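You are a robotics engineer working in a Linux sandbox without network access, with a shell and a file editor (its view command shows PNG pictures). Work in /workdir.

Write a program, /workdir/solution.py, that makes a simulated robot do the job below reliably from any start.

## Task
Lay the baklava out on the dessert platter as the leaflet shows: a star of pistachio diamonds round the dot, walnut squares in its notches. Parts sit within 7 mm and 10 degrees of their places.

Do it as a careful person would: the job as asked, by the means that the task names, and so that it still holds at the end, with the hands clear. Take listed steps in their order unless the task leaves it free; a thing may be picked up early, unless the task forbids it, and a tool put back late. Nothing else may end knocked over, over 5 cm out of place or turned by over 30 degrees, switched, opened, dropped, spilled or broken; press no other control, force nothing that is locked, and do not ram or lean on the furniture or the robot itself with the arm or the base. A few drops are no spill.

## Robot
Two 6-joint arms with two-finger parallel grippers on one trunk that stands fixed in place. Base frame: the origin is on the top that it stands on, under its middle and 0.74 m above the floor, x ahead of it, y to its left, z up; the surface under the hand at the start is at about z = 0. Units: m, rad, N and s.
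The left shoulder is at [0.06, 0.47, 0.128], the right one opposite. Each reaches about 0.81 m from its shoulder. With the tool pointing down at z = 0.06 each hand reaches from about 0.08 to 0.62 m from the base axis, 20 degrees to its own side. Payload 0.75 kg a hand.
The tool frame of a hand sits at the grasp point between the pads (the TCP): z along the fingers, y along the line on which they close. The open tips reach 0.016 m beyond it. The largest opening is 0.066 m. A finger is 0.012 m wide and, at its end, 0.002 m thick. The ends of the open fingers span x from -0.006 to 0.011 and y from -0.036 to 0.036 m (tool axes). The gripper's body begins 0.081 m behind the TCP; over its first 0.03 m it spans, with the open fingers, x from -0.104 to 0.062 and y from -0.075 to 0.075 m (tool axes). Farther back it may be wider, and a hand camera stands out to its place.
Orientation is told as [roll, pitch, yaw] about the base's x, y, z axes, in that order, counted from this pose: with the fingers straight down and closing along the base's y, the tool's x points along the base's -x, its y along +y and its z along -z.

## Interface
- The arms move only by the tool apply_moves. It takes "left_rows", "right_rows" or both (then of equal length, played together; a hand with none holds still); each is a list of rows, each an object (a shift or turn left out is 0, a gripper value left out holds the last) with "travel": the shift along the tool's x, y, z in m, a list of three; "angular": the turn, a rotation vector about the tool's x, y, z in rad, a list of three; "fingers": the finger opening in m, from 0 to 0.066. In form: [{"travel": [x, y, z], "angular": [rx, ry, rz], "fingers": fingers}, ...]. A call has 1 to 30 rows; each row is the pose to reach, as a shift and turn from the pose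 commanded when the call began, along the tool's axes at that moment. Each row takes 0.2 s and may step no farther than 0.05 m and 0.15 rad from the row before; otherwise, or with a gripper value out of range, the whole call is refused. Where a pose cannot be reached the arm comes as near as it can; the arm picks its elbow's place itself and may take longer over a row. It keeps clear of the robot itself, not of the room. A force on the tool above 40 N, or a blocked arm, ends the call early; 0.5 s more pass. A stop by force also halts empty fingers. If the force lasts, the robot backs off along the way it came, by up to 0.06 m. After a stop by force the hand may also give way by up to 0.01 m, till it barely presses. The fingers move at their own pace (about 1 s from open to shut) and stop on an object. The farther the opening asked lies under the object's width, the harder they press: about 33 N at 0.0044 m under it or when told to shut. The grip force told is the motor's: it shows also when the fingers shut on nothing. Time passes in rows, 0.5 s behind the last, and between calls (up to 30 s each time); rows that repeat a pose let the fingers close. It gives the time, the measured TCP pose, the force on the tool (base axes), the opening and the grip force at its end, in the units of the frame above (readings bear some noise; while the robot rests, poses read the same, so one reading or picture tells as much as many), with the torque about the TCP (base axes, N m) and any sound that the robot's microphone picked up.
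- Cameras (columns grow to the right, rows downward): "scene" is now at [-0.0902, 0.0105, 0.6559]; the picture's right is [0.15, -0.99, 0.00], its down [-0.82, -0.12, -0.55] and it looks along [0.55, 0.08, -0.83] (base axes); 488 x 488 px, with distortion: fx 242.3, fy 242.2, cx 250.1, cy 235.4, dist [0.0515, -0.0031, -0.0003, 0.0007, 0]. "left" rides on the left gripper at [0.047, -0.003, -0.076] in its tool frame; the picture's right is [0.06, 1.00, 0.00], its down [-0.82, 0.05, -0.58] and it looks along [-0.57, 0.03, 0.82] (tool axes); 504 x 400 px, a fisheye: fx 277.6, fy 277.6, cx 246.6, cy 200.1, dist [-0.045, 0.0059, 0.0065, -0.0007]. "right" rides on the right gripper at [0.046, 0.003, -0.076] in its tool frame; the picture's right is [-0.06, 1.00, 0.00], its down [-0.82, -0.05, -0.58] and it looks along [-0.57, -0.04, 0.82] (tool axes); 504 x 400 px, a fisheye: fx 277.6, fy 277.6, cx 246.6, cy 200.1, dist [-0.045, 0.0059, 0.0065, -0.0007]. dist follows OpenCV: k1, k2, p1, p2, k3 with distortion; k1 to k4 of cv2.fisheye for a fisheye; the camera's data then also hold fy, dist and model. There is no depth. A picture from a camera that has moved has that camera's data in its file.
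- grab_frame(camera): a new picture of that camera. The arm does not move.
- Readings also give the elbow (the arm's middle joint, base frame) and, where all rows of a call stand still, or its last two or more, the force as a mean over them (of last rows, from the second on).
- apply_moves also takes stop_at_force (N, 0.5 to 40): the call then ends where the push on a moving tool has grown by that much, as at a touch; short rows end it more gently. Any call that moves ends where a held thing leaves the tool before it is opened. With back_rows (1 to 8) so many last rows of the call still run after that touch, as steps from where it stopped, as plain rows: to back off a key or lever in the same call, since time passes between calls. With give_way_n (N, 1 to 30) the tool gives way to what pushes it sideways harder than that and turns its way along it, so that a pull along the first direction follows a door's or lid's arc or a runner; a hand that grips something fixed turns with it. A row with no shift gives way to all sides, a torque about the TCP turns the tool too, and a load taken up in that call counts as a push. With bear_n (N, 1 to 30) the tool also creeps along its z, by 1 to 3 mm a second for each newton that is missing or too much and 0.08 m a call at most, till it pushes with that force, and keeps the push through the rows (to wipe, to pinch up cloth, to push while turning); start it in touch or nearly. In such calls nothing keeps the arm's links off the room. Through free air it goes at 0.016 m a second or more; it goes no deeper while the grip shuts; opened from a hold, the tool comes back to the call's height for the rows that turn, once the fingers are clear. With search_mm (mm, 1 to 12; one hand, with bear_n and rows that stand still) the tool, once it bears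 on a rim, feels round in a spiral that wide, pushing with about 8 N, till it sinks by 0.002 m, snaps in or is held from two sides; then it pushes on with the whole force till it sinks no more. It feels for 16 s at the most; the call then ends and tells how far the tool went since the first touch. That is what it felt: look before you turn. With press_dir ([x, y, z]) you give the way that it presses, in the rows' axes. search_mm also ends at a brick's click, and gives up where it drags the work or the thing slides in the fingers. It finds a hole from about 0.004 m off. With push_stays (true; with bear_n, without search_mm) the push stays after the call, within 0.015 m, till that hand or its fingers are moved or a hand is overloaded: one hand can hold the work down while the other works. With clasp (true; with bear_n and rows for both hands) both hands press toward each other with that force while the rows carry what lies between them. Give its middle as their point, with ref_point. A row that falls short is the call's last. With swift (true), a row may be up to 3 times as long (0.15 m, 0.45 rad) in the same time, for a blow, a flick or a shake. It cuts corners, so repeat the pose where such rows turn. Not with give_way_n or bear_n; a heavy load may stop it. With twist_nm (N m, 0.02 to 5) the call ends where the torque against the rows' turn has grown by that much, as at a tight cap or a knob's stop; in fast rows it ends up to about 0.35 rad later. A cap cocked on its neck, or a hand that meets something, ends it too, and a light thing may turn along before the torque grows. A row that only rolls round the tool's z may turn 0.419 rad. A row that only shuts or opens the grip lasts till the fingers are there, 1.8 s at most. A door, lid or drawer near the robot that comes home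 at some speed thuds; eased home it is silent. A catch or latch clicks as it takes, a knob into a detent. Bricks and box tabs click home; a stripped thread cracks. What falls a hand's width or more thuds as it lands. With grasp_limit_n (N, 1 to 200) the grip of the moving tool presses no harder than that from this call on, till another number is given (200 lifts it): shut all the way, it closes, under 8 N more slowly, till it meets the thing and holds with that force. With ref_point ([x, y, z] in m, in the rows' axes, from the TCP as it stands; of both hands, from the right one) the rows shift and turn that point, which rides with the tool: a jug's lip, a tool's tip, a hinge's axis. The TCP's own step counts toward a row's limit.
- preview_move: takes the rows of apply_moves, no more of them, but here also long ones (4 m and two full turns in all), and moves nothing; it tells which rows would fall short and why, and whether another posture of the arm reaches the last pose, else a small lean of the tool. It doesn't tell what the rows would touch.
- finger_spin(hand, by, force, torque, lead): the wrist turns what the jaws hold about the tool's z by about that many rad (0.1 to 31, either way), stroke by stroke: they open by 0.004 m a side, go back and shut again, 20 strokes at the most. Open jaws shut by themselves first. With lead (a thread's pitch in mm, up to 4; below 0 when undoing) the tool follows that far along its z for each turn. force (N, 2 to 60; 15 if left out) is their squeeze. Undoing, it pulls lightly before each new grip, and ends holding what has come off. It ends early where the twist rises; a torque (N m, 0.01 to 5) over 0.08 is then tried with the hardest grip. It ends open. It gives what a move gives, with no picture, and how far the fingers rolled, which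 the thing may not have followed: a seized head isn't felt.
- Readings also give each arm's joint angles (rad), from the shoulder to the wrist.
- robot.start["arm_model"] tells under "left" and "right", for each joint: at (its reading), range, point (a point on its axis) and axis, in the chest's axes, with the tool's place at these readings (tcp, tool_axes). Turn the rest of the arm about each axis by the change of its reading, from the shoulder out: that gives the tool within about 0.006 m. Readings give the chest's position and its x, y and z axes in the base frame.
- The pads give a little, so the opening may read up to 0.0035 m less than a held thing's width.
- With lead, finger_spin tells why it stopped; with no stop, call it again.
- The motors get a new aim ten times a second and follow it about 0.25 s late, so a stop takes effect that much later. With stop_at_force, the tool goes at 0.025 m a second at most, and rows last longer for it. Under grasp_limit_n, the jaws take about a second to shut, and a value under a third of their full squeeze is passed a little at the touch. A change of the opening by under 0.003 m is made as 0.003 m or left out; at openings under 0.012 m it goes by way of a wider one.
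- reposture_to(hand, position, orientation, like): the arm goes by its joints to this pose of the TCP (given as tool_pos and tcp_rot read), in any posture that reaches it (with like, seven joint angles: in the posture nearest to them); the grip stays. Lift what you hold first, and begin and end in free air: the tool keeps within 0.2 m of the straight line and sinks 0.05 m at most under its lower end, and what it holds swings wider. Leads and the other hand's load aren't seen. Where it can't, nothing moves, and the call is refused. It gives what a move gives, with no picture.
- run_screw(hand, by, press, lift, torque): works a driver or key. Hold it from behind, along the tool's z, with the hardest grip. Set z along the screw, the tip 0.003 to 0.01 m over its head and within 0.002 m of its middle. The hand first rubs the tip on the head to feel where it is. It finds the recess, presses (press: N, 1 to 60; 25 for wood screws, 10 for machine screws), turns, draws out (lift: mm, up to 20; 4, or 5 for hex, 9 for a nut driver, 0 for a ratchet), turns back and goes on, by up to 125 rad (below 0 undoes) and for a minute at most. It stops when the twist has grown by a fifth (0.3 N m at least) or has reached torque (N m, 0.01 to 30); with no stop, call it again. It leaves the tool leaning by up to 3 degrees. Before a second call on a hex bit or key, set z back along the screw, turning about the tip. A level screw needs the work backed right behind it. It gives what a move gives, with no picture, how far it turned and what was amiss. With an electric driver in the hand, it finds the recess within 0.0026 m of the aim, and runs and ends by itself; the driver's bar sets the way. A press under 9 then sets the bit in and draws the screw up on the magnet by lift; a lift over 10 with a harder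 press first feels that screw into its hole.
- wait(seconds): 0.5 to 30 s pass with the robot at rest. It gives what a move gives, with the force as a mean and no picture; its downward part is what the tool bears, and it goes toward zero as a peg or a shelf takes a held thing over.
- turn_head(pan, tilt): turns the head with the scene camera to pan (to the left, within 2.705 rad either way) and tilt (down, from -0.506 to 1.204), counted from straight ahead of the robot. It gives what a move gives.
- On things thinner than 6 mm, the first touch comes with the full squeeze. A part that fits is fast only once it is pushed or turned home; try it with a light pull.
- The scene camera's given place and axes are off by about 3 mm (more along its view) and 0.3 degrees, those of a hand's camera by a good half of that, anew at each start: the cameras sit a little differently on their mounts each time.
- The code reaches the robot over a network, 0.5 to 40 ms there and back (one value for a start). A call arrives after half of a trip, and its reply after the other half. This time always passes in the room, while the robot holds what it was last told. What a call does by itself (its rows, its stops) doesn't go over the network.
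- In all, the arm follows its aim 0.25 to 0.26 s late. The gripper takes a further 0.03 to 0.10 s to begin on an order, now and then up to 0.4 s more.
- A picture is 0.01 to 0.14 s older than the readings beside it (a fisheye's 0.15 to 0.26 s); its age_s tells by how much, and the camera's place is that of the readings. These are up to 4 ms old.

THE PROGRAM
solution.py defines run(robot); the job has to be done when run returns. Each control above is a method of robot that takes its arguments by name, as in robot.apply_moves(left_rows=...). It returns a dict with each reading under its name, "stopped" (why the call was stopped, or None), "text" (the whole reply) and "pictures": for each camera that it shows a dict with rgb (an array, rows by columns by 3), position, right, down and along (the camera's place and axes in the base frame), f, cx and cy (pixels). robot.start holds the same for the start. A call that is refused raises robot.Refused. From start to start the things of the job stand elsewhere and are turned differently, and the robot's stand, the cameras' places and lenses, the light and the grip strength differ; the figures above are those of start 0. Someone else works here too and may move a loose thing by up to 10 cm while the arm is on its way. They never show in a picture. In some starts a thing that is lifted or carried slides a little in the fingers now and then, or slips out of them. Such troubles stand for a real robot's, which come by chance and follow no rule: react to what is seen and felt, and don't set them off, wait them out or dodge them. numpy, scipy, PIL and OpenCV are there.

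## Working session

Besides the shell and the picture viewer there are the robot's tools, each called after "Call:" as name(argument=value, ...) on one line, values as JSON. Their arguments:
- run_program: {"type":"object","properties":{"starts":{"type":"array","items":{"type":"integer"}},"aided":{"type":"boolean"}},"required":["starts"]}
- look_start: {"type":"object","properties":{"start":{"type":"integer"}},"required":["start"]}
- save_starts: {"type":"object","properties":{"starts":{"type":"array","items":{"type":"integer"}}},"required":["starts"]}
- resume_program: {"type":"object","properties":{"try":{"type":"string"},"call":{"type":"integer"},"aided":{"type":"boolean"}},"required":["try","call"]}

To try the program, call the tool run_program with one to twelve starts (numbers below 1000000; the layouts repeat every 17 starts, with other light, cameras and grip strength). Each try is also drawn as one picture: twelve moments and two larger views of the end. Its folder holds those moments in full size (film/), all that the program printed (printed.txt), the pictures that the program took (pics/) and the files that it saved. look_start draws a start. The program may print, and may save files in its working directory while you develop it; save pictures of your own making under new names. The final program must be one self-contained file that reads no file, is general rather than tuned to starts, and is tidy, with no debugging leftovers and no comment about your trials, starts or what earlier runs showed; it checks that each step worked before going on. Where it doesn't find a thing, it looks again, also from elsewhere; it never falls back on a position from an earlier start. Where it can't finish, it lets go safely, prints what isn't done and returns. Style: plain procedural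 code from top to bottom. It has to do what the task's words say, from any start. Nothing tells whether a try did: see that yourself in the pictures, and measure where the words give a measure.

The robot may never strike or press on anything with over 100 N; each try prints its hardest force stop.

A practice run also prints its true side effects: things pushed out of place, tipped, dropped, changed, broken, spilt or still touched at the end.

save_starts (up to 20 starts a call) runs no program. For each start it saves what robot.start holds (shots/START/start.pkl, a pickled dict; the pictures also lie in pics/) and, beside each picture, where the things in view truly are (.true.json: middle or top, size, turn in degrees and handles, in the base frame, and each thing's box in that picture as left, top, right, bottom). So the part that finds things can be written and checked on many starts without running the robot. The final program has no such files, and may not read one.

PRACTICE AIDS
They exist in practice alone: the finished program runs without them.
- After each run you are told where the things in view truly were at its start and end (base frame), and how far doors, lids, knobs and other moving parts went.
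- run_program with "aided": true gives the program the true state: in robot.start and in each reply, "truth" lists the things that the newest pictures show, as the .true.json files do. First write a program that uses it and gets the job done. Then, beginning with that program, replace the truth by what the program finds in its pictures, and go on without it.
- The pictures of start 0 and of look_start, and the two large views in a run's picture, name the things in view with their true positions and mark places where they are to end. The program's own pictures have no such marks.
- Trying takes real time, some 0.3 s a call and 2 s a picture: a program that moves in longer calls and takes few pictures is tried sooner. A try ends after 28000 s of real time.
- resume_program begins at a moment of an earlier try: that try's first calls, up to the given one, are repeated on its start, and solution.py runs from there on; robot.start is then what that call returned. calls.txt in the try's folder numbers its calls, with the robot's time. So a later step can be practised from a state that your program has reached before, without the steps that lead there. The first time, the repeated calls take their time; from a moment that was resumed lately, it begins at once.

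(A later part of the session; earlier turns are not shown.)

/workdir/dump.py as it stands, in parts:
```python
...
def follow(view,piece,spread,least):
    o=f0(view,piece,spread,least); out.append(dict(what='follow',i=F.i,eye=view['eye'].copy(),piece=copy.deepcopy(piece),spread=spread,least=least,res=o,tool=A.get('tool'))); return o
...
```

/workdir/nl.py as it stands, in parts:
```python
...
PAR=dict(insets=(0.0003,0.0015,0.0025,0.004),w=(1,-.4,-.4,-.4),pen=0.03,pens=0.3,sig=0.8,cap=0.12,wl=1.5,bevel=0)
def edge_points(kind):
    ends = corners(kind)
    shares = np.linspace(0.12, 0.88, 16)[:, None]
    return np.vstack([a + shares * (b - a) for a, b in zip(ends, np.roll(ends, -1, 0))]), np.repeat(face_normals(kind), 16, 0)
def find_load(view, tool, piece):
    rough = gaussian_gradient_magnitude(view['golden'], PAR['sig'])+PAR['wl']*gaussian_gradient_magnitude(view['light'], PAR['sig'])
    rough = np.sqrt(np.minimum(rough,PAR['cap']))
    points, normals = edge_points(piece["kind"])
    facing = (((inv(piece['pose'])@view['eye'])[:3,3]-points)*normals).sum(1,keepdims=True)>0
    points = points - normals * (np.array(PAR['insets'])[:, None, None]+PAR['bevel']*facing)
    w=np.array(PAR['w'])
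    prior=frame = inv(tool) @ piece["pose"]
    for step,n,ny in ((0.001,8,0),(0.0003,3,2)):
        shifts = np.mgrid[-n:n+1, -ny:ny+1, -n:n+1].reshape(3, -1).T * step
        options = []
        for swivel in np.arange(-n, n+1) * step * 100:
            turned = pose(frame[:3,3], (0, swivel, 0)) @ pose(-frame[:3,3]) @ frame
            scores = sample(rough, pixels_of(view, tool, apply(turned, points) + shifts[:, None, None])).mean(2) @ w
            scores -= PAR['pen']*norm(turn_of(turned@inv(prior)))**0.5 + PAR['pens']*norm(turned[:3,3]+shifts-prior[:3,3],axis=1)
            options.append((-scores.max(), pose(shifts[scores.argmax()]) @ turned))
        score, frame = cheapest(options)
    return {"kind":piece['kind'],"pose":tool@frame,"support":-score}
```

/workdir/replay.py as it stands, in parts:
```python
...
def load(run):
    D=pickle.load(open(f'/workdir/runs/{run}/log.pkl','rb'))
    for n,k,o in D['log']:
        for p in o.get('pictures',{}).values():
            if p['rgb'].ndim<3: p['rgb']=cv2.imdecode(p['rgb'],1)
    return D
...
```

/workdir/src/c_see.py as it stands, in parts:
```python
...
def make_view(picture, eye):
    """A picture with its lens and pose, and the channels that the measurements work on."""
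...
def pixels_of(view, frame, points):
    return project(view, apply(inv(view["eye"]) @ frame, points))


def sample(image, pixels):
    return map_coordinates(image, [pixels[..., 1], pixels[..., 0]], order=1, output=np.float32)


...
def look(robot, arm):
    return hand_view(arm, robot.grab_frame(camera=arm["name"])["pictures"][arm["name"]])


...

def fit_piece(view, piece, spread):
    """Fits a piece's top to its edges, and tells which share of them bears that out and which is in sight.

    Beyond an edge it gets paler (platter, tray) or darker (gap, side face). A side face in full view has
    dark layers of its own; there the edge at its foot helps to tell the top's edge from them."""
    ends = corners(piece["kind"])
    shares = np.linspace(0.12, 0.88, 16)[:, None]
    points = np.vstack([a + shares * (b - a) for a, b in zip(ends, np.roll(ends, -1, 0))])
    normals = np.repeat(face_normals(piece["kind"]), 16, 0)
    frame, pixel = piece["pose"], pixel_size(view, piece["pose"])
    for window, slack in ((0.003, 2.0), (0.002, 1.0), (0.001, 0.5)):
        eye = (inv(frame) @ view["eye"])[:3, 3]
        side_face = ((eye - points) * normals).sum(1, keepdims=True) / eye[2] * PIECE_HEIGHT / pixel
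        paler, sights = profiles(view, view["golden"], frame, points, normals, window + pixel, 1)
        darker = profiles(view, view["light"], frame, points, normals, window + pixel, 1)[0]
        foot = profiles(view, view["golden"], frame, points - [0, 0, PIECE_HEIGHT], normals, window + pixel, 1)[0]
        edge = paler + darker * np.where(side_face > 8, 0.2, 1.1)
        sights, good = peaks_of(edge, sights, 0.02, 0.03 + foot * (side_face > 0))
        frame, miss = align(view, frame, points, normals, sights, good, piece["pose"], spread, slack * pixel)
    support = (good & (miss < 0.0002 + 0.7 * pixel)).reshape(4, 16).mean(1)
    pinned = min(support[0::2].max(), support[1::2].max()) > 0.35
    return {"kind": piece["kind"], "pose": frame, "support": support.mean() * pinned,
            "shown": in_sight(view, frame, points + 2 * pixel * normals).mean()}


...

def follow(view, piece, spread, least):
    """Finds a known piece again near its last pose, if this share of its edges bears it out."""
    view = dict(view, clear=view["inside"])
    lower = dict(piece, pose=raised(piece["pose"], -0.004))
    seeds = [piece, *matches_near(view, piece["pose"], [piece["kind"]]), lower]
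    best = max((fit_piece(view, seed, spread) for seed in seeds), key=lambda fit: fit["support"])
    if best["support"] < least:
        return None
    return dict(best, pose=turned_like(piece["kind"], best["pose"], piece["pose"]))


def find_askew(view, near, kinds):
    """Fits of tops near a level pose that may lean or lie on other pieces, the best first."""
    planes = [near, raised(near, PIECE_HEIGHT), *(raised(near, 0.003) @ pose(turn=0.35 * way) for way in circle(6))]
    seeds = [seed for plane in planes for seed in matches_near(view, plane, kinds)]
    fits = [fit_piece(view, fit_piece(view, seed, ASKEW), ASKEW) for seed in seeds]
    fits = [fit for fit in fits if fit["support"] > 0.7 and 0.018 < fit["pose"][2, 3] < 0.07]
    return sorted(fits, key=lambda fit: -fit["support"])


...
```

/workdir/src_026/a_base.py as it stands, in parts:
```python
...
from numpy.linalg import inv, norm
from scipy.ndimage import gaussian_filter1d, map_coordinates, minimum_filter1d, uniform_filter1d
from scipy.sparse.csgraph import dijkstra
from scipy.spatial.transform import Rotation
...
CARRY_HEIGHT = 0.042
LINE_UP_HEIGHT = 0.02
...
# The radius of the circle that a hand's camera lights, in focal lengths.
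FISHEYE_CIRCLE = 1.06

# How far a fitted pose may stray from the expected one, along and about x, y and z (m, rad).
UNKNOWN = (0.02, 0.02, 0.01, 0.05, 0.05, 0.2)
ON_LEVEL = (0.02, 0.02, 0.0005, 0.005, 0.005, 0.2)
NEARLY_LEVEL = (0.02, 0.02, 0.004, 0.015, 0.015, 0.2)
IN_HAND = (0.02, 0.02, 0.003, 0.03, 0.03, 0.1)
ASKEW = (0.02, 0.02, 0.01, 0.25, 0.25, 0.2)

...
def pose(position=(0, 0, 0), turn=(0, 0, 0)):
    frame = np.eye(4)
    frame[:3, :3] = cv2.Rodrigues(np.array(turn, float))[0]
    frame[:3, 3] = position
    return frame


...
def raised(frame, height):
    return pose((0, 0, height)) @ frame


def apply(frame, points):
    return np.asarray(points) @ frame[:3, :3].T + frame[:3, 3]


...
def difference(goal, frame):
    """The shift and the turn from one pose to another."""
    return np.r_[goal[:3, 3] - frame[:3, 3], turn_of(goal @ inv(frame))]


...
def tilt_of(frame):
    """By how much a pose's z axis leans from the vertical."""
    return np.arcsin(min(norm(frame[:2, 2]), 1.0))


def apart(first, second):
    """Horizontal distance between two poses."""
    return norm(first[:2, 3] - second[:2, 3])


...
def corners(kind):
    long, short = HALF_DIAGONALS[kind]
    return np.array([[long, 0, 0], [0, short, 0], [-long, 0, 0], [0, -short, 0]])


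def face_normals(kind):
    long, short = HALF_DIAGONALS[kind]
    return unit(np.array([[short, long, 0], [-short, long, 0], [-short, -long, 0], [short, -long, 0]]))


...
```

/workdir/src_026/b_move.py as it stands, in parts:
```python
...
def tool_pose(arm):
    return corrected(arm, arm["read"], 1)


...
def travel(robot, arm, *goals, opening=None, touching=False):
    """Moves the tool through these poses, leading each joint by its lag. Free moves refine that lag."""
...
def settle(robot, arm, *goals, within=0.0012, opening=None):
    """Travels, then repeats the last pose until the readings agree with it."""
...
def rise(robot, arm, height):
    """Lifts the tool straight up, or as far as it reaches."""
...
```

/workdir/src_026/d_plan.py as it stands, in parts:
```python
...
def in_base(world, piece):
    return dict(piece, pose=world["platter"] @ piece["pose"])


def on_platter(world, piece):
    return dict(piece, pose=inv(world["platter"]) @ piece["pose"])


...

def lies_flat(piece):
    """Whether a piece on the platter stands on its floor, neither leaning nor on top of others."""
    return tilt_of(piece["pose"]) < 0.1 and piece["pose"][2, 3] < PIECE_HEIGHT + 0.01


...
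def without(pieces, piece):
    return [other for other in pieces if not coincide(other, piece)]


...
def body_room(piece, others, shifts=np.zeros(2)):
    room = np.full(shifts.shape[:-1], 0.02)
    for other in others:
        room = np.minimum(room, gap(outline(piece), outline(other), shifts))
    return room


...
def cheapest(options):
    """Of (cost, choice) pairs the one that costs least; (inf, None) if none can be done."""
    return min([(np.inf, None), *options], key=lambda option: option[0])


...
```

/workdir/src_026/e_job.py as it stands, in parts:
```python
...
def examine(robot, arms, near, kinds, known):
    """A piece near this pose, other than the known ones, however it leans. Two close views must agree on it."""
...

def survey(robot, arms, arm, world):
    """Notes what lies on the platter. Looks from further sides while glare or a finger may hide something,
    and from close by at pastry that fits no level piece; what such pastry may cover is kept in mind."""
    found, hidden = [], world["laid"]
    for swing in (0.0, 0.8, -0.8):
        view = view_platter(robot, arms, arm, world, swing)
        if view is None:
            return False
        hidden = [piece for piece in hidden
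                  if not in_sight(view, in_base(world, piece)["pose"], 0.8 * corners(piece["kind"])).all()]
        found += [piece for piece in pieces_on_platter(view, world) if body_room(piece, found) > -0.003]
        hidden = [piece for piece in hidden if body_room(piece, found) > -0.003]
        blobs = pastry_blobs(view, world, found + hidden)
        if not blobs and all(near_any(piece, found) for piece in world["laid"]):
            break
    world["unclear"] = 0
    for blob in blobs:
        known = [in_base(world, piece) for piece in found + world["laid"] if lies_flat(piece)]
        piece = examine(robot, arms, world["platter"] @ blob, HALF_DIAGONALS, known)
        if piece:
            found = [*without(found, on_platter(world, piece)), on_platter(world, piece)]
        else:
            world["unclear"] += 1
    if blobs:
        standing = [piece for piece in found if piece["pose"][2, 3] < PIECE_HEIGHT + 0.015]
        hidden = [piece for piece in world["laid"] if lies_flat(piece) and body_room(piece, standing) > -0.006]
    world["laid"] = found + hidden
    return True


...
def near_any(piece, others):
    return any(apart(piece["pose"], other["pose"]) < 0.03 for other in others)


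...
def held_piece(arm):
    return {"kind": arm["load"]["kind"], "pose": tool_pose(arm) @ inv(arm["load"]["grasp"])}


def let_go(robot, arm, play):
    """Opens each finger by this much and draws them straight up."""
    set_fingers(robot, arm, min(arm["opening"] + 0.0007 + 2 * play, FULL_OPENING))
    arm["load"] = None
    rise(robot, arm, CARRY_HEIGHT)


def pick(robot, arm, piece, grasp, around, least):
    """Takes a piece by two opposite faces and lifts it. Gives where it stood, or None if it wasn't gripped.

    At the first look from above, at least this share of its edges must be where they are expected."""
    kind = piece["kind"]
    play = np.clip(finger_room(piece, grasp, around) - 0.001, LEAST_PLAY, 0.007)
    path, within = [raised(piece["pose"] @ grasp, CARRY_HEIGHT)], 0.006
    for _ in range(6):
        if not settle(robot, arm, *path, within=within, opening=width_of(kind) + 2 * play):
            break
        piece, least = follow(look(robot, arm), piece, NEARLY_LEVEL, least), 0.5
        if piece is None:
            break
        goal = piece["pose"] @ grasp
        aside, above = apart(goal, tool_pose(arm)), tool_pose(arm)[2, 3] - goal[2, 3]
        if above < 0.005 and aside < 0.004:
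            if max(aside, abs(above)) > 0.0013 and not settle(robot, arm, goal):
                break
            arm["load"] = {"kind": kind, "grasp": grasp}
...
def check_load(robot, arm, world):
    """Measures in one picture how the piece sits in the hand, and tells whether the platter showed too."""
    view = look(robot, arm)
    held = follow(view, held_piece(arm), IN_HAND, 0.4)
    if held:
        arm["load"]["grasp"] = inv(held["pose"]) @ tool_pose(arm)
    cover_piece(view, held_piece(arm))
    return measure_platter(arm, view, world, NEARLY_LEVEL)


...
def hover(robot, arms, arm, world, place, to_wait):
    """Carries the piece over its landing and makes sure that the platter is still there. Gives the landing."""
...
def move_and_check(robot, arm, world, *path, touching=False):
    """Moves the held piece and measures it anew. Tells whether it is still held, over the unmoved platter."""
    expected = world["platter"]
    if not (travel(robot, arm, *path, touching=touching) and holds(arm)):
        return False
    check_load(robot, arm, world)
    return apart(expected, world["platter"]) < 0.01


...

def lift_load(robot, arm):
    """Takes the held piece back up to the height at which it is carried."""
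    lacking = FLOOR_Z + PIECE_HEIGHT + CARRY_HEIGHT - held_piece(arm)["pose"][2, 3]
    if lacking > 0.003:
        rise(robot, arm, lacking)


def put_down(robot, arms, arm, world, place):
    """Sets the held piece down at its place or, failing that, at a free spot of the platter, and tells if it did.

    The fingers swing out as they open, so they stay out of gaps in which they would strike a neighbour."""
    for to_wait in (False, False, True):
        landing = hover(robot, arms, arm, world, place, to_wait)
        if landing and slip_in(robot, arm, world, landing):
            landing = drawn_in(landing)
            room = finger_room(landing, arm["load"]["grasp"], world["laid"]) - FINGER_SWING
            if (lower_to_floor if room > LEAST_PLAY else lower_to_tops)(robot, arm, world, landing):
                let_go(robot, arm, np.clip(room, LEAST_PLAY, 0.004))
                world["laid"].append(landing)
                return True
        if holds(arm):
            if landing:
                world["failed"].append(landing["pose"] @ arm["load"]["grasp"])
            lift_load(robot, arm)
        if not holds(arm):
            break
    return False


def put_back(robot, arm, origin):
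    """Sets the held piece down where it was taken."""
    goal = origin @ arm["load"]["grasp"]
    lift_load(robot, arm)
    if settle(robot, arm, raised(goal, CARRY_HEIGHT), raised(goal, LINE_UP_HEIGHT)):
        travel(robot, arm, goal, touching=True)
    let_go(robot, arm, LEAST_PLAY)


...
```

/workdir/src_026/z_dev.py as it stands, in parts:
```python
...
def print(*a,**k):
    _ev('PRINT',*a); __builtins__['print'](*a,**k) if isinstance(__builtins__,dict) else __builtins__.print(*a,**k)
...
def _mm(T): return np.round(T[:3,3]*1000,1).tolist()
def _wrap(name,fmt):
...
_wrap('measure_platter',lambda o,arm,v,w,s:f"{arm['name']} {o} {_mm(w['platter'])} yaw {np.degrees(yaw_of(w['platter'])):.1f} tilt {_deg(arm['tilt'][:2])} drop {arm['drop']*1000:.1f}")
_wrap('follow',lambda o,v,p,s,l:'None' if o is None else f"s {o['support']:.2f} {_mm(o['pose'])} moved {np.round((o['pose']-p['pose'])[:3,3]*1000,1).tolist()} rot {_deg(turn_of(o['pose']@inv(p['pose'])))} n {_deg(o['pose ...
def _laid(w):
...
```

```bash
cd /workdir; cp -r src src_027; grep -c "put_back" runs/02[4-7]*/events.txt | grep -v ":0"; cat ed.py; cat > edit3.py <<'EOF'
def sub(f,a,b):
    p=f'/workdir/src/{f}.py'; s=open(p).read(); assert s.count(a)==1,(f,a,s.count(a)); open(p,'w').write(s.replace(a,b))
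sub('a_base',"from scipy.ndimage import gaussian_filter1d, map_coordinates, minimum_filter1d, uniform_filter1d\n",
"from scipy.ndimage import (gaussian_filter1d, gaussian_gradient_magnitude, map_coordinates, minimum_filter1d,\n                           uniform_filter1d)\n")
sub('a_base',"IN_HAND = (0.02, 0.02, 0.003, 0.03, 0.03, 0.1)\n","")
sub('a_base',"""FISHEYE_CIRCLE = 1.06
""","""FISHEYE_CIRCLE = 1.06

# By how much a held piece's rounded top looks shifted along the tool's x (m).
TOP_SHIFT = {"pistachio": -0.0006, "walnut": -0.0014}

# A piece that leans by more than this (rad) has caught on a neighbour.
MOST_TILT = 0.2
""")
sub('c_see',"""def fit_piece(view, piece, spread):
""","""def edge_points(kind):
    \"\"\"Points along the edges of a top, and their outward normals.\"\"\"
    ends, shares = corners(kind), np.linspace(0.12, 0.88, 16)[:, None]
    points = np.vstack([a + shares * (b - a) for a, b in zip(ends, np.roll(ends, -1, 0))])
    return points, np.repeat(face_normals(kind), 16, 0)


def fit_piece(view, piece, spread):
""")
sub('c_see',"""    ends = corners(piece["kind"])
    shares = np.linspace(0.12, 0.88, 16)[:, None]
    points = np.vstack([a + shares * (b - a) for a, b in zip(ends, np.roll(ends, -1, 0))])
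    normals = np.repeat(face_normals(piece["kind"]), 16, 0)
""","""    points, normals = edge_points(piece["kind"])
""")
sub('c_see',"def follow(view, piece, spread, least):","def follow(view, piece, least):")
sub('c_see',"max((fit_piece(view, seed, spread) for seed in seeds), key=lambda fit: fit[\"support\"])","max((fit_piece(view, seed, NEARLY_LEVEL) for seed in seeds), key=lambda fit: fit[\"support\"])")
sub('c_see',"""def find_askew(view, near, kinds):""",'''def find_grasp(view, tool, load):
    """How the held piece sits now. It can slide and swivel between the pads, so these ways are searched,
    coarsely and then finely, for an outline with edges on it and none just inside, where a top is smooth."""
    edges = gaussian_gradient_magnitude(view["golden"], 0.8) + 1.5 * gaussian_gradient_magnitude(view["light"], 0.8)
    edges = np.sqrt(np.minimum(edges, 0.12))
    points, normals = edge_points(load["kind"])
    rings = points - normals * np.array([0.0004, 0.0015, 0.0025, 0.004])[:, None, None]
    seeming = tool @ pose((TOP_SHIFT[load["kind"]], 0, 0))
    frame = before = inv(load["grasp"])
    for step, count, across in ((0.001, 8, 0), (0.0003, 3, 2)):
        shifts = np.mgrid[-count:count + 1, -across:across + 1, -count:count + 1].reshape(3, -1).T * step
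        options = []
        for swivel in np.arange(-count, count + 1) * step * 100:
            turned = pose(frame[:3, 3], (0, swivel, 0)) @ pose(-frame[:3, 3]) @ frame
            on_rings = sample(edges, pixels_of(view, seeming, apply(turned, rings) + shifts[:, None, None])).mean(2)
            change = difference(turned, before)
            costs = on_rings @ [-1, 0.4, 0.4, 0.4] + 0.3 * norm(change[:3] + shifts, axis=1)
            options.append((costs.min() + 0.03 * np.sqrt(norm(change[3:])), pose(shifts[costs.argmin()]) @ turned))
        frame = cheapest(options)[1]
    return inv(frame)


def find_askew(view, near, kinds):''')
sub('d_plan','''def lies_flat(piece):
    """Whether a piece on the platter stands on its floor, neither leaning nor on top of others."""
    return tilt_of(piece["pose"]) < 0.1 and''','''def lies_flat(piece, most_tilt=0.1):
    """Whether a piece on the platter stands on its floor, neither leaning nor on top of others."""
    return tilt_of(piece["pose"]) < most_tilt and''')
sub('e_job','''def survey(robot, arms, arm, world):
''','''def confirm(robot, arms, world, piece, others):
    """The piece as it lies. One that has newly come to its spot, and fits a level top poorly, is examined."""
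    settled = any("support" in old and apart(old["pose"], piece["pose"]) < 0.002 for old in world["laid"])
    if settled or piece["support"] > 0.85 * piece["shown"]:
        return piece
    known = [in_base(world, other) for other in others]
    close = examine(robot, arms, in_base(world, piece)["pose"], [piece["kind"]], known)
    return on_platter(world, close) if close and not lies_flat(on_platter(world, close), MOST_TILT) else piece


def survey(robot, arms, arm, world):
''')
sub('e_job','''    world["unclear"] = 0
    for blob in blobs:''','''    found = [confirm(robot, arms, world, piece, without(found, piece)) for piece in found]
    world["unclear"] = 0
    for blob in blobs:''')
sub('e_job','''        hidden = [piece for piece in world["laid"] if lies_flat(piece) and body_room(piece, standing) > -0.006]
''','''        hidden = [piece for piece in world["laid"] if lies_flat(piece) and body_room(piece, standing) > -0.006
                  and ("support" in piece or not near_any(piece, found))]
''')
sub('e_job','''    """Takes a piece by two opposite faces and lifts it. Gives where it stood, or None if it wasn't gripped.
''','''    """Takes a piece by two opposite faces and lifts it. Gives the tool's pose at the grip, or None if that failed.
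''')
sub('e_job',"follow(look(robot, arm), piece, NEARLY_LEVEL, least), 0.5","follow(look(robot, arm), piece, least), 0.5")
sub('e_job','''            rise(robot, arm, CARRY_HEIGHT)
            return piece["pose"]''','''            rise(robot, arm, CARRY_HEIGHT)
            return goal''')
sub('e_job','''    held = follow(view, held_piece(arm), IN_HAND, 0.4)
    if held:
        arm["load"]["grasp"] = inv(held["pose"]) @ tool_pose(arm)
''','''    arm["load"]["grasp"] = find_grasp(view, tool_pose(arm), arm["load"])
''')
sub('e_job','''    """Moves the held piece and measures it anew. Tells whether it is still held, over the unmoved platter."""''',
'''    """Moves the held piece and measures it anew. Tells whether it is still held level, over the unmoved platter."""''')
sub('e_job','''    return apart(expected, world["platter"]) < 0.01
''','''    return apart(expected, world["platter"]) < 0.01 and tilt_of(held_piece(arm)["pose"]) < MOST_TILT
''')
sub('e_job','''    The fingers swing out as they open, so they stay out of gaps in which they would strike a neighbour."""
    for to_wait in (False, False, True):
        landing = hover(robot, arms, arm, world, place, to_wait)
''','''    A piece that has swivelled in the fingers goes to a free spot at once, to be taken anew. The fingers swing
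    out as they open, so they stay out of gaps in which they would strike a neighbour."""
    grasp = arm["load"]["grasp"]
    for to_wait in (False, False, True):
        swivelled = tilt_of(inv(grasp) @ arm["load"]["grasp"]) > MOST_TILT
        landing = hover(robot, arms, arm, world, place, to_wait or swivelled)
''')
sub('e_job','''world["failed"].append(landing["pose"] @ arm["load"]["grasp"])''','''world["failed"].append(landing["pose"] @ grasp)''')
sub('e_job','''    goal = origin @ arm["load"]["grasp"]
    lift_load(robot, arm)
    if settle(robot, arm, raised(goal, CARRY_HEIGHT), raised(goal, LINE_UP_HEIGHT)):
        travel(robot, arm, goal, touching=True)
''','''    lift_load(robot, arm)
    if settle(robot, arm, raised(origin, CARRY_HEIGHT), raised(origin, LINE_UP_HEIGHT)):
        travel(robot, arm, origin, touching=True)
''')
sub('z_dev',"_wrap('follow',lambda o,v,p,s,l:","_wrap('find_grasp',lambda o,v,t,l:f\"{_mm(inv(o))} moved {np.round(difference(inv(o),inv(l['grasp']))[[0,1,2,4]]*[1000,1000,1000,57.3],1).tolist()}\")\n_wrap('confirm',lambda o,r,a,w,p,ot:None if o is p else 'ASKEW')\n_wrap('follow',lambda o,v,p,l:")
EOF
python3 edit3.py; cat build.sh; ./build.sh; awk 'length>120' src/[a-e]*.py; grep -n "def tilt_of" -A3 src/a_base.py
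```

```text
runs/026_start37/events.txt:1
def sub(f,a,b):
    f='/workdir/src/'+f; s=open(f).read(); assert s.count(a)==1,(f,a,s.count(a)); open(f,'w').write(s.replace(a,b))
def between(f,a,b,new):
    f='/workdir/src/'+f; s=open(f).read(); i=s.index(a); j=s.index(b,i) if b else len(s); open(f,'w').write(s[:i]+new+s[j:])
#!/bin/bash
cd /workdir/src
if [ "$1" = final ]; then cat a_base.py b_move.py c_see.py d_plan.py e_job.py > ../solution.py; else cat a_base.py b_move.py c_see.py d_plan.py e_job.py z_dev.py > ../solution.py; fi
python3 -m py_compile ../solution.py && wc -l ../solution.py
1603 ../solution.py
124:def tilt_of(frame):
125-    """By how much a pose's z axis leans from the vertical."""
126-    return np.arcsin(min(norm(frame[:2, 2]), 1.0))
127-
```

```bash
cd /workdir; python3 - <<'EOF'
from ed import sub
sub('e_job.py','''    settled = any("support" in old and apart(old["pose"], piece["pose"]) < 0.002 for old in world["laid"])
    if settled or piece["support"] > 0.85 * piece["shown"]:
''','''    seen = [old for old in world["laid"] if "support" in old and lies_flat(old)]
    if piece["support"] > 0.85 * piece["shown"] or any(apart(old["pose"], piece["pose"]) < 0.002 for old in seen):
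''')
EOF
./build.sh; awk 'length>120' src/[a-e]*.py; sed -n 518,523p runs/027_start55/calls.txt | cut -c1-200; cat > e37.py <<'EOF'
from vw import *
import time
S=pickle.load(open('dump/inhand.pk','rb'))
for k in (562,568,275,10,11,12,30,31):
    load={'kind':S[k][0]['kind'],'grasp':inv(S[k][0]['prior'])}; out=[]
    for r in S[k][:5]:
        p=dict(r['pic']); p['rgb']=cv2.imdecode(p['rgb'],1); t=time.process_time()
        g=find_grasp(make_view(p,r['mount']),np.eye(4),load); out.append(str(difference(inv(g),inv(load['grasp']))[[0,1,2,4]]*[1000,1000,1000,57.3])); load['grasp']=g
    print(k,*out,round(time.process_time()-t,2))
EOF
python3 e37.py
```

```text
1603 ../solution.py
518 868.2 s grab_frame
519 869.7 s apply_moves
520 871.4 s apply_moves
521 873.9 s apply_moves
522 874.0 s grab_frame
523 879.6 s apply_moves
562 [-0.6  0.3 -0.4 -1.7] [ -0.    0.3   2.1 -25.2] [ 1.   0.3 -3.  -0. ] [-0.3 -0.   0.6  0. ] [ 0.3 -0.3  0.3  0. ] 0.31
568 [ 0.6 -0.3 -0.6  0. ] [ 0.3  0.   0.7 -9.7] [  2.3  -0.    1.3 -24.6] [ 0.3 -0.   0.4 -4. ] 0.25
275 [ 1.7 -0.6 -1.1 -1.7] [-0.3  0.   0.6  0. ] [ 0.7  0.3 -0.  -9.7] [  1.7  -0.    1.3 -25.2] [-0.3  0.   0.3 -0. ] 0.36
10 [ 1.7  0.   0.9 -0. ] [-0.3  0.   0.3 -0. ] [ 0.6 -0.3 -0.9 -0. ] [-0.3 -0.   0.3 -0. ] 0.22
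11 [ 0.4 -0.   1.9 -0. ] [-0.   0.  -0.3 -0. ] [ 0.3 -0.  -0.6 -0. ] [-0.3  0.3  0.6 -0. ] 0.32
12 [ 2.  -0.3 -0.3 -4. ] [ 0.  0.  0. -0.] [ 0.   0.3  0.3 -0. ] [ 0.   0.  -0.3 -0. ] 0.23
30 [ 1. -0.  1.  0.] [ 0.3 -0.  -0.3 -0. ] [-0.3  0.   0.3  0. ] [-0. -0.  0.  0.] [-0. -0.  0.  0.] 0.35
31 [-0.3  0.  -0.7  0. ] [-0.   0.   0.3  0. ] [0. 0. 0. 0.] [ 0.   0.  -0.3  0. ] 0.24
```

Call:
resume_program(try="027_start55", call=521)

```text
start 55: the program ran to its end; ended at 1506 s after 350 calls; force stops 0; side effects: none; picture: runs/028_start55/film.png
truly, at the start (base frame, m): dessert platter middle [0.335, -0.1, 0.008], turned -93.0 degrees; pistachio baklava middle [0.088, 0.255, 0.018], turned -91.0 degrees; pistachio baklava middle [0.083, 0.15, 0.018], turned -92.0 degrees; pistachio baklava middle [0.159, 0.256, 0.018], turned -96.0 degrees; pistachio baklava middle [0.159, 0.146, 0.018], turned -94.0 degrees; pistachio baklava middle [0.237, 0.254, 0.018], turned -87.0 degrees; pistachio baklava middle [0.232, 0.145, 0.018], turned -91.0 degrees; pistachio baklava middle [0.307, 0.252, 0.018], turned -91.0 degrees; pistachio baklava middle [0.308, 0.146, 0.018], turned -95.0 degrees; walnut baklava middle [0.223, -0.349, 0.018], turned -91.0 degrees; walnut baklava middle [0.226, -0.432, 0.018], turned -93.0 degrees; walnut baklava middle [0.294, -0.347, 0.018], turned -88.0 degrees; walnut baklava middle [0.297, -0.429, 0.018], turned -90.0 degrees; walnut baklava middle [0.369, -0.346, 0.018], turned -92.0 degrees; walnut baklava middle [0.372, -0.428, 0.018], turned -85.0 degrees; walnut baklava middle [0.443, -0.341, 0.018], turned -85.0 degrees
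truly, at the end (base frame, m): dessert platter middle [0.335, -0.1, 0.008], turned -93.0 degrees; pistachio baklava middle [0.306, -0.068, 0.022], turned -48.0 degrees; pistachio baklava middle [0.378, -0.104, 0.022], turned -2.0 degrees; pistachio baklava middle [0.37, -0.072, 0.022], turned -137.0 degrees; pistachio baklava middle [0.333, -0.144, 0.022], turned -93.0 degrees; pistachio baklava middle [0.303, -0.129, 0.022], turned -138.0 degrees; pistachio baklava middle [0.291, -0.1, 0.022], turned 178.0 degrees; pistachio baklava middle [0.363, -0.133, 0.022], turned 132.0 degrees; pistachio baklava middle [0.337, -0.058, 0.022], turned -94.0 degrees; walnut baklava middle [0.37, -0.023, 0.022], turned -70.0 degrees; walnut baklava middle [0.261, -0.067, 0.022], turned -70.0 degrees; walnut baklava middle [0.411, -0.073, 0.022], turned 64.0 degrees; walnut baklava middle [0.408, -0.135, 0.022], turned -160.0 degrees; walnut baklava middle [0.307, -0.025, 0.022], turned 65.0 degrees; walnut baklava middle [0.258, -0.128, 0.022], turned -26.0 degrees; walnut baklava middle [0.363, -0.177, 0.022], turned -24.0 degrees
Done: all 16 pieces lie in their places.
calls 347 pics 122 sim 1506.2 cpu 167 stops []
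n=16 unclear 0 yaw -1.7 p137:1.5/1 p182:2.1/1 p225:1.3/1 p270:1.1/2 p313:1.8/0 p357:2.6/0 p42:2.2/0 p90:1.9/1 w113:1.4/1 w159:2.8/0 w203:3.4/1 w22:2.3/0 w247:2.0/0 w292:3.4/1 w337:2.8/0 w68:4.7/0
```

```bash
cd /workdir; grep -E "survey|blob|examine|confirm|put_back|touch_up|pick |plan_move|lower_to.* False|slip_in False|hover" runs/028_start55/events.txt | cut -c1-260 | head -120
```

```text
13 pastry_blobs [[27.4, 26.4]]
19 examine at [333.7, -57.3] pistachio s 0.92 [336.7, -57.1, 35.7] tilt 11
25 examine at [260.9, -65.7] walnut s 0.95 [258.6, -68.0, 39.6] tilt 40
25 confirm ASKEW
31 examine at [303.1, -68.7] pistachio s 0.95 [308.8, -69.8, 35.4] tilt 2
35 examine at [366.0, -67.8] pistachio s 1.00 [368.3, -70.1, 38.0] tilt 3
35 survey True n=14 unclear 0 yaw -1.6 p132:2.0/0 p182:2.1/2 p225:0.5/1 p271:1.4/1 p313:1.7/0 p359:0.4/0 p46:5.6/2 p89:1.8/2 w111:2.5/1 w157:1.7/7 w203:3.4/1 w22:1.4/1 w292:3.6/1 w69:2.8/1
35 plan_move right lean -8 place [72.6, -30.1, 25.6] direct
38 pick False
44 examine at [258.6, -68.0] walnut s 0.94 [259.4, -68.2, 40.8] tilt 33
44 plan_move right lean 0 place [72.6, -30.1, 25.6] direct
53 pick True
56 hover shift [2.0, -0.8] body 4.9 finger 2 depth 3.3
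71 examine at [364.0, -68.2] pistachio s 1.00 [366.9, -72.1, 37.6] tilt 4
71 survey True n=14 unclear 0 yaw -1.4 p128:6.8/1 p182:1.9/1 p225:0.8/1 p271:1.6/1 p313:1.8/0 p359:0.8/1 p46:3.0/0 p88:2.2/2 w110:3.2/0 w203:3.4/1 w22:1.5/1 w293:3.6/1 w337:2.5/1 w69:2.8/1
71 plan_move right lean 0 place [-30.2, 30.2, 25.6] direct
90 pick False
95 examine at [308.7, -69.2] pistachio s 1.00 [309.7, -67.8, 32.5] tilt 1
95 plan_move right lean 0 place [-30.2, 30.2, 25.6] direct
107 pick True
109 hover shift [-0.8, 0.8] body 5.5 finger 2 depth 5.2
122 examine at [337.8, -51.2] pistachio s 1.00 [340.4, -52.7, 33.3] tilt 11
122 survey True n=14 unclear 0 yaw -1.8 p136:0.4/0 p182:2.0/1 p225:0.8/1 p270:1.5/1 p313:2.0/0 p359:1.0/0 p46:3.2/1 p84:8.6/1 w109:5.5/5 w203:3.3/1 w22:1.6/0 w293:3.6/1 w337:2.4/0 w68:3.8/1
122 plan_move right lean 0 place [0.0, 42.7, 25.6] direct
142 pick False
148 examine at [337.8, -51.2] pistachio s 1.00 [340.7, -53.5, 35.4] tilt 5
148 plan_move right lean 0 place [0.0, 42.7, 25.6] direct
169 pick False
172 survey True n=14 unclear 0 yaw -1.7 p136:0.6/1 p182:1.9/1 p225:0.8/1 p271:1.3/1 p313:2.1/0 p359:1.5/1 p48:7.5/5 p85:7.8/0 w109:6.8/5 w203:3.3/1 w22:2.0/1 w293:3.6/1 w337:2.2/1 w68:5.2/1
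172 plan_move right lean 0 place [0.0, 42.7, 25.6] direct
193 pick True
195 hover shift [0.8, 0.8] body 1.2 finger -3 depth 5.7
210 survey True n=14 unclear 0 yaw -1.7 p136:0.9/0 p182:2.0/1 p225:1.0/1 p271:1.6/1 p312:2.2/0 p358:1.6/1 p44:8.8/3 p90:1.0/0 w108:8.9/4 w203:3.3/1 w21:3.3/2 w292:3.5/1 w337:2.2/1 w68:5.4/2
210 plan_move right lean 0 place [30.2, 30.2, 25.6] direct
229 pick False
235 examine at [369.2, -65.8] pistachio s 1.00 [373.7, -67.8, 38.3] tilt 5
235 plan_move right lean 0 place [30.2, 30.2, 25.6] direct
245 pick True
247 hover shift [0.8, 0.8] body 3.7 finger 1 depth 4.7
256 survey True n=14 unclear 0 yaw -1.7 p136:1.1/0 p182:2.0/1 p225:1.0/1 p270:1.4/1 p312:2.5/0 p358:2.2/0 p42:2.4/0 p90:1.0/0 w108:8.8/4 w203:3.4/1 w23:7.0/0 w292:3.5/1 w337:2.5/0 w68:4.6/2
256 plan_move right lean 0 place [72.6, 30.1, 25.6] direct
262 pick True
264 hover shift [2.5, 0.8] body 3.4 finger -0 depth 4.2
281 examine at [407.1, -72.5] walnut s 0.98 [410.5, -74.7, 35.0] tilt 6
281 survey True n=14 unclear 0 yaw -1.7 p136:1.1/0 p183:2.1/1 p225:1.0/1 p270:1.6/1 p312:2.7/0 p357:2.7/1 p42:2.2/0 p90:1.3/0 w108:8.9/5 w203:3.3/1 w22:2.1/0 w292:3.5/1 w337:2.8/0 w68:4.9/1
281 plan_move right lean 0 place [-30.1, 72.6, 25.6] direct
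288 pick True
290 hover shift [-0.8, 2.0] body 5.8 finger 2 depth 4.6
303 survey True n=14 unclear 0 yaw -1.7 p137:1.2/0 p182:1.9/1 p225:1.0/1 p270:1.5/1 p312:2.7/0 p357:2.4/0 p42:2.1/0 p90:1.6/1 w113:1.6/1 w203:3.4/1 w22:2.3/0 w292:3.4/1 w337:2.8/0 w68:5.1/0
307 plan_move right lean 0 place [-72.6, 30.1, 25.6] direct
307 plan_move right lean 0 place [-72.6, 30.1, 25.6] direct
314 pick True
316 hover shift [-2.0, 0.8] body 4.5 finger 3 depth 4.6
325 survey True n=15 unclear 0 yaw -1.7 p137:1.4/1 p182:2.4/1 p225:1.2/1 p270:1.6/1 p312:2.8/0 p357:2.4/0 p42:2.2/0 p90:1.8/0 w113:1.5/0 w159:2.8/0 w203:3.3/1 w22:2.0/0 w292:3.5/1 w337:2.7/0 w68:5.0/1
329 plan_move right lean 0 place [-30.1, -72.6, 25.6] direct
329 plan_move right lean 0 place [-30.1, -72.6, 25.6] direct
335 pick True
337 hover shift [-0.8, -2.0] body 4.6 finger 1 depth 6.7
346 survey True n=16 unclear 0 yaw -1.7 p137:1.5/1 p182:2.1/1 p225:1.3/1 p270:1.1/2 p313:1.8/0 p357:2.6/0 p42:2.2/0 p90:1.9/1 w113:1.4/1 w159:2.8/0 w203:3.4/1 w22:2.3/0 w247:2.0/0 w292:3.4/1 w337:2.8/0 w68:4.7/0
```

```bash
cd /workdir; awk '$1>=71 && $1<=122' runs/028_start55/events.txt | grep -v -E "find_askew|measure_pl" | cut -c1-170 | head -90
```

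```text
71 examine at [364.0, -68.2] pistachio s 1.00 [366.9, -72.1, 37.6] tilt 4
71 survey True n=14 unclear 0 yaw -1.4 p128:6.8/1 p182:1.9/1 p225:0.8/1 p271:1.6/1 p313:1.8/0 p359:0.8/1 p46:3.0/0 p88:2.2/2 w110:3.2/0 w203:3.4/1 w22:1.5/1 w293:3.6/1 w3
71 plan_move right lean 0 place [-30.2, 30.2, 25.6] direct
72 travel right True goal [312.2, -70.8, 85.7] err [-0.6, 0.4, 1.3] rot [-0.0, -0.0, 0.2] w 0.0314 t 1052.8
73 follow s 1.00 [310.8, -70.0, 33.9] moved [2.1, -0.8, 0.1] rot [-0.2, 0.0, -1.1] n [0.0, 0.1]
74 travel right True goal [314.3, -71.6, 57.8] err [0.0, -0.6, -0.9] rot [-0.0, 0.3, 0.2] w 0.0314 t 1055.5
75 follow s 1.00 [311.4, -69.7, 33.3] moved [0.6, 0.3, -0.6] rot [-0.1, 0.1, -0.2] n [0.2, 0.2]
76 travel right True goal [314.9, -71.3, 43.2] err [1.7, 2.8, 6.6] rot [0.9, -0.5, 0.3] w 0.0314 t 1057.7
77 travel right True goal [314.9, -71.3, 43.2] err [1.8, 3.2, 6.4] rot [1.0, -0.6, 0.1] w 0.0318 t 1059.1
78 travel right True goal [314.9, -71.3, 43.2] err [1.7, 3.1, 6.5] rot [1.0, -0.5, -0.3] w 0.0318 t 1060.4
79 follow s 0.98 [310.9, -67.1, 33.2] moved [-0.5, 2.6, -0.1] rot [-0.1, 0.1, -0.4] n [0.3, 0.4]
80 travel right True goal [314.4, -68.7, 68.1] err [-0.5, -1.8, -4.4] rot [-0.8, 0.3, 0.1] w 0.0314 t 1063.0
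81 travel right True goal [314.4, -68.7, 68.1] err [-0.6, 0.8, 0.6] rot [0.1, 0.2, -0.2] w 0.0314 t 1064.3
82 follow s 1.00 [309.6, -67.4, 34.2] moved [-1.4, -0.3, 1.1] rot [-0.1, 0.1, 0.3] n [0.4, 0.5]
83 travel right True goal [313.0, -69.0, 58.1] err [-1.1, -1.9, -5.3] rot [-0.7, 0.4, -0.0] w 0.0314 t 1066.5
84 travel right True goal [313.0, -69.0, 58.1] err [-0.2, -0.2, 0.6] rot [-0.3, 0.3, -0.0] w 0.0314 t 1067.8
85 follow s 1.00 [310.0, -67.7, 33.4] moved [0.4, -0.3, -0.8] rot [-0.1, 0.1, -0.1] n [0.5, 0.6]
86 travel right True goal [313.5, -69.3, 43.3] err [1.1, 1.0, 6.6] rot [0.3, -0.2, 0.0] w 0.0311 t 1070.1
87 travel right True goal [313.5, -69.3, 43.3] err [1.6, 1.4, 6.3] rot [0.6, -0.5, 0.1] w 0.0314 t 1071.4
88 travel right True goal [313.5, -69.3, 43.3] err [1.6, 1.7, 6.5] rot [0.8, -0.6, -0.2] w 0.0314 t 1072.8
89 follow s 0.81 [313.4, -64.8, 34.2] moved [3.4, 2.9, 0.8] rot [-0.2, -0.0, 0.6] n [0.5, 0.8]
90 travel right True goal [315.1, -67.6, 91.8] err [-1.1, -1.1, 0.3] rot [-0.0, 0.3, 0.4] w 0.0314 t 1075.0
90 pick False
91 travel right True goal [320.1, -470.1, 220.0] err [0.5, -0.8, -1.0] rot [-0.1, 1.3, -0.4] w 0.0314 t 1079.1
92 travel right True goal [307.5, -77.0, 137.3] err [-2.6, 0.3, -5.4] rot [-0.4, 0.5, -0.2] w 0.0655 t 1083.3
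94 travel right True goal [313.4, -75.5, 137.3] err [0.6, -0.2, -3.0] rot [-0.6, 0.3, 0.1] w 0.0655 t 1090.0
95 examine at [308.7, -69.2] pistachio s 1.00 [309.7, -67.8, 32.5] tilt 1
95 plan_move right lean 0 place [-30.2, 30.2, 25.6] direct
96 travel right True goal [313.2, -69.5, 84.4] err [-0.5, -2.0, -4.6] rot [-0.7, 0.4, 0.0] w 0.0314 t 1099.0
97 follow s 0.98 [309.8, -67.5, 34.4] moved [0.1, 0.3, 1.9] rot [-0.2, -0.0, -0.7] n [0.3, -1.1]
98 travel right True goal [313.3, -69.2, 58.3] err [-0.2, -2.5, -2.3] rot [-0.4, 0.2, -0.2] w 0.0314 t 1101.3
99 travel right True goal [313.3, -69.2, 58.3] err [1.4, 0.0, 1.7] rot [-0.1, 0.1, -0.0] w 0.0314 t 1102.5
100 travel right True goal [313.3, -69.2, 58.3] err [0.3, -0.1, -0.0] rot [-0.1, 0.1, -0.1] w 0.0314 t 1103.6
101 follow s 0.97 [309.9, -67.5, 34.3] moved [0.1, -0.0, -0.1] rot [-0.2, 0.1, -0.4] n [0.4, -0.9]
102 travel right True goal [313.5, -69.2, 44.2] err [-1.1, -1.1, -1.3] rot [-0.2, 0.2, 0.0] w 0.0314 t 1105.8
103 follow s 0.98 [310.2, -67.9, 34.1] moved [0.3, -0.4, -0.2] rot [-0.2, 0.0, -0.0] n [0.4, -0.7]
104 travel right True goal [313.8, -69.6, 44.0] err [-1.0, -0.1, -2.2] rot [-0.1, 0.3, -0.0] w 0.0314 t 1107.4
105 travel right True goal [313.8, -69.6, 44.0] err [0.4, 0.7, -0.3] rot [0.0, 0.1, -0.4] w 0.0314 t 1108.6
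106 set_fingers 0.0000 -> 0.0278 at [313.6, -69.9, 44.1]
107 travel right True goal [313.6, -69.9, 86.1] err [0.1, -1.0, -2.7] rot [-0.3, 0.1, -0.2] w 0.0278 t 1112.3
107 pick True
108 travel right True goal [304.7, -69.9, 85.5] err [-1.1, -0.5, -2.2] rot [-0.3, 0.2, 0.0] w 0.0278 t 1113.7
109 find_grasp [3.8, -0.3, 10.3] moved [0.0, -0.3, 0.4, 0.0]
109 hover shift [-0.8, 0.8] body 5.5 finger 2 depth 5.2
110 travel right True goal [307.0, -70.2, 77.5] err [-0.3, -0.3, 0.2] rot [-0.0, 0.1, 0.0] w 0.0278 t 1115.7
111 travel right True goal [307.0, -70.2, 63.9] err [-0.7, -0.9, -0.6] rot [-0.3, 0.3, 0.2] w 0.0278 t 1117.0
112 find_grasp [3.5, -0.3, 10.9] moved [-0.3, 0.0, 0.6, 0.0]
112 left_to_go 1.6 18.8
112 slip_in True
113 travel right True goal [307.1, -69.9, 52.7] err [0.0, -0.9, -0.5] rot [-0.3, 0.2, 0.1] w 0.0278 t 1118.9
114 find_grasp [3.5, -0.3, 10.9] moved [0.0, 0.0, 0.0, 0.0]
114 left_to_go 1.0 7.7
114 lower_to_tops True
115 set_fingers 0.0311 -> 0.0311 at [306.3, -71.3, 52.0]
116 travel right True goal [306.3, -71.3, 94.0] err [-0.3, 0.3, 1.1] rot [0.1, 0.2, -0.0] w 0.0311 t 1122.2
116 let_go .
117 travel right True goal [313.6, -132.7, 208.2] err [0.5, 0.1, -1.5] rot [-0.2, 0.1, -0.3] w 0.0659 t 1126.0
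119 travel right True goal [336.3, -58.9, 137.3] err [1.4, -0.2, -1.2] rot [-0.5, 0.1, -0.2] w 0.0659 t 1131.2
121 travel right True goal [342.3, -57.6, 137.3] err [-0.0, -1.0, -1.1] rot [-0.4, 0.3, -0.3] w 0.0659 t 1137.8
122 examine at [337.8, -51.2] pistachio s 1.00 [340.4, -52.7, 33.3] tilt 11
122 survey True n=14 unclear 0 yaw -1.8 p136:0.4/0 p182:2.0/1 p225:0.8/1 p270:1.5/1 p313:2.0/0 p359:1.0/0 p46:3.2/1 p84:8.6/1 w109:5.5/5 w203:3.3/1 w22:1.6/0 w293:3.6/1 w
122 plan_move right lean 0 place [0.0, 42.7, 25.6] direct
```

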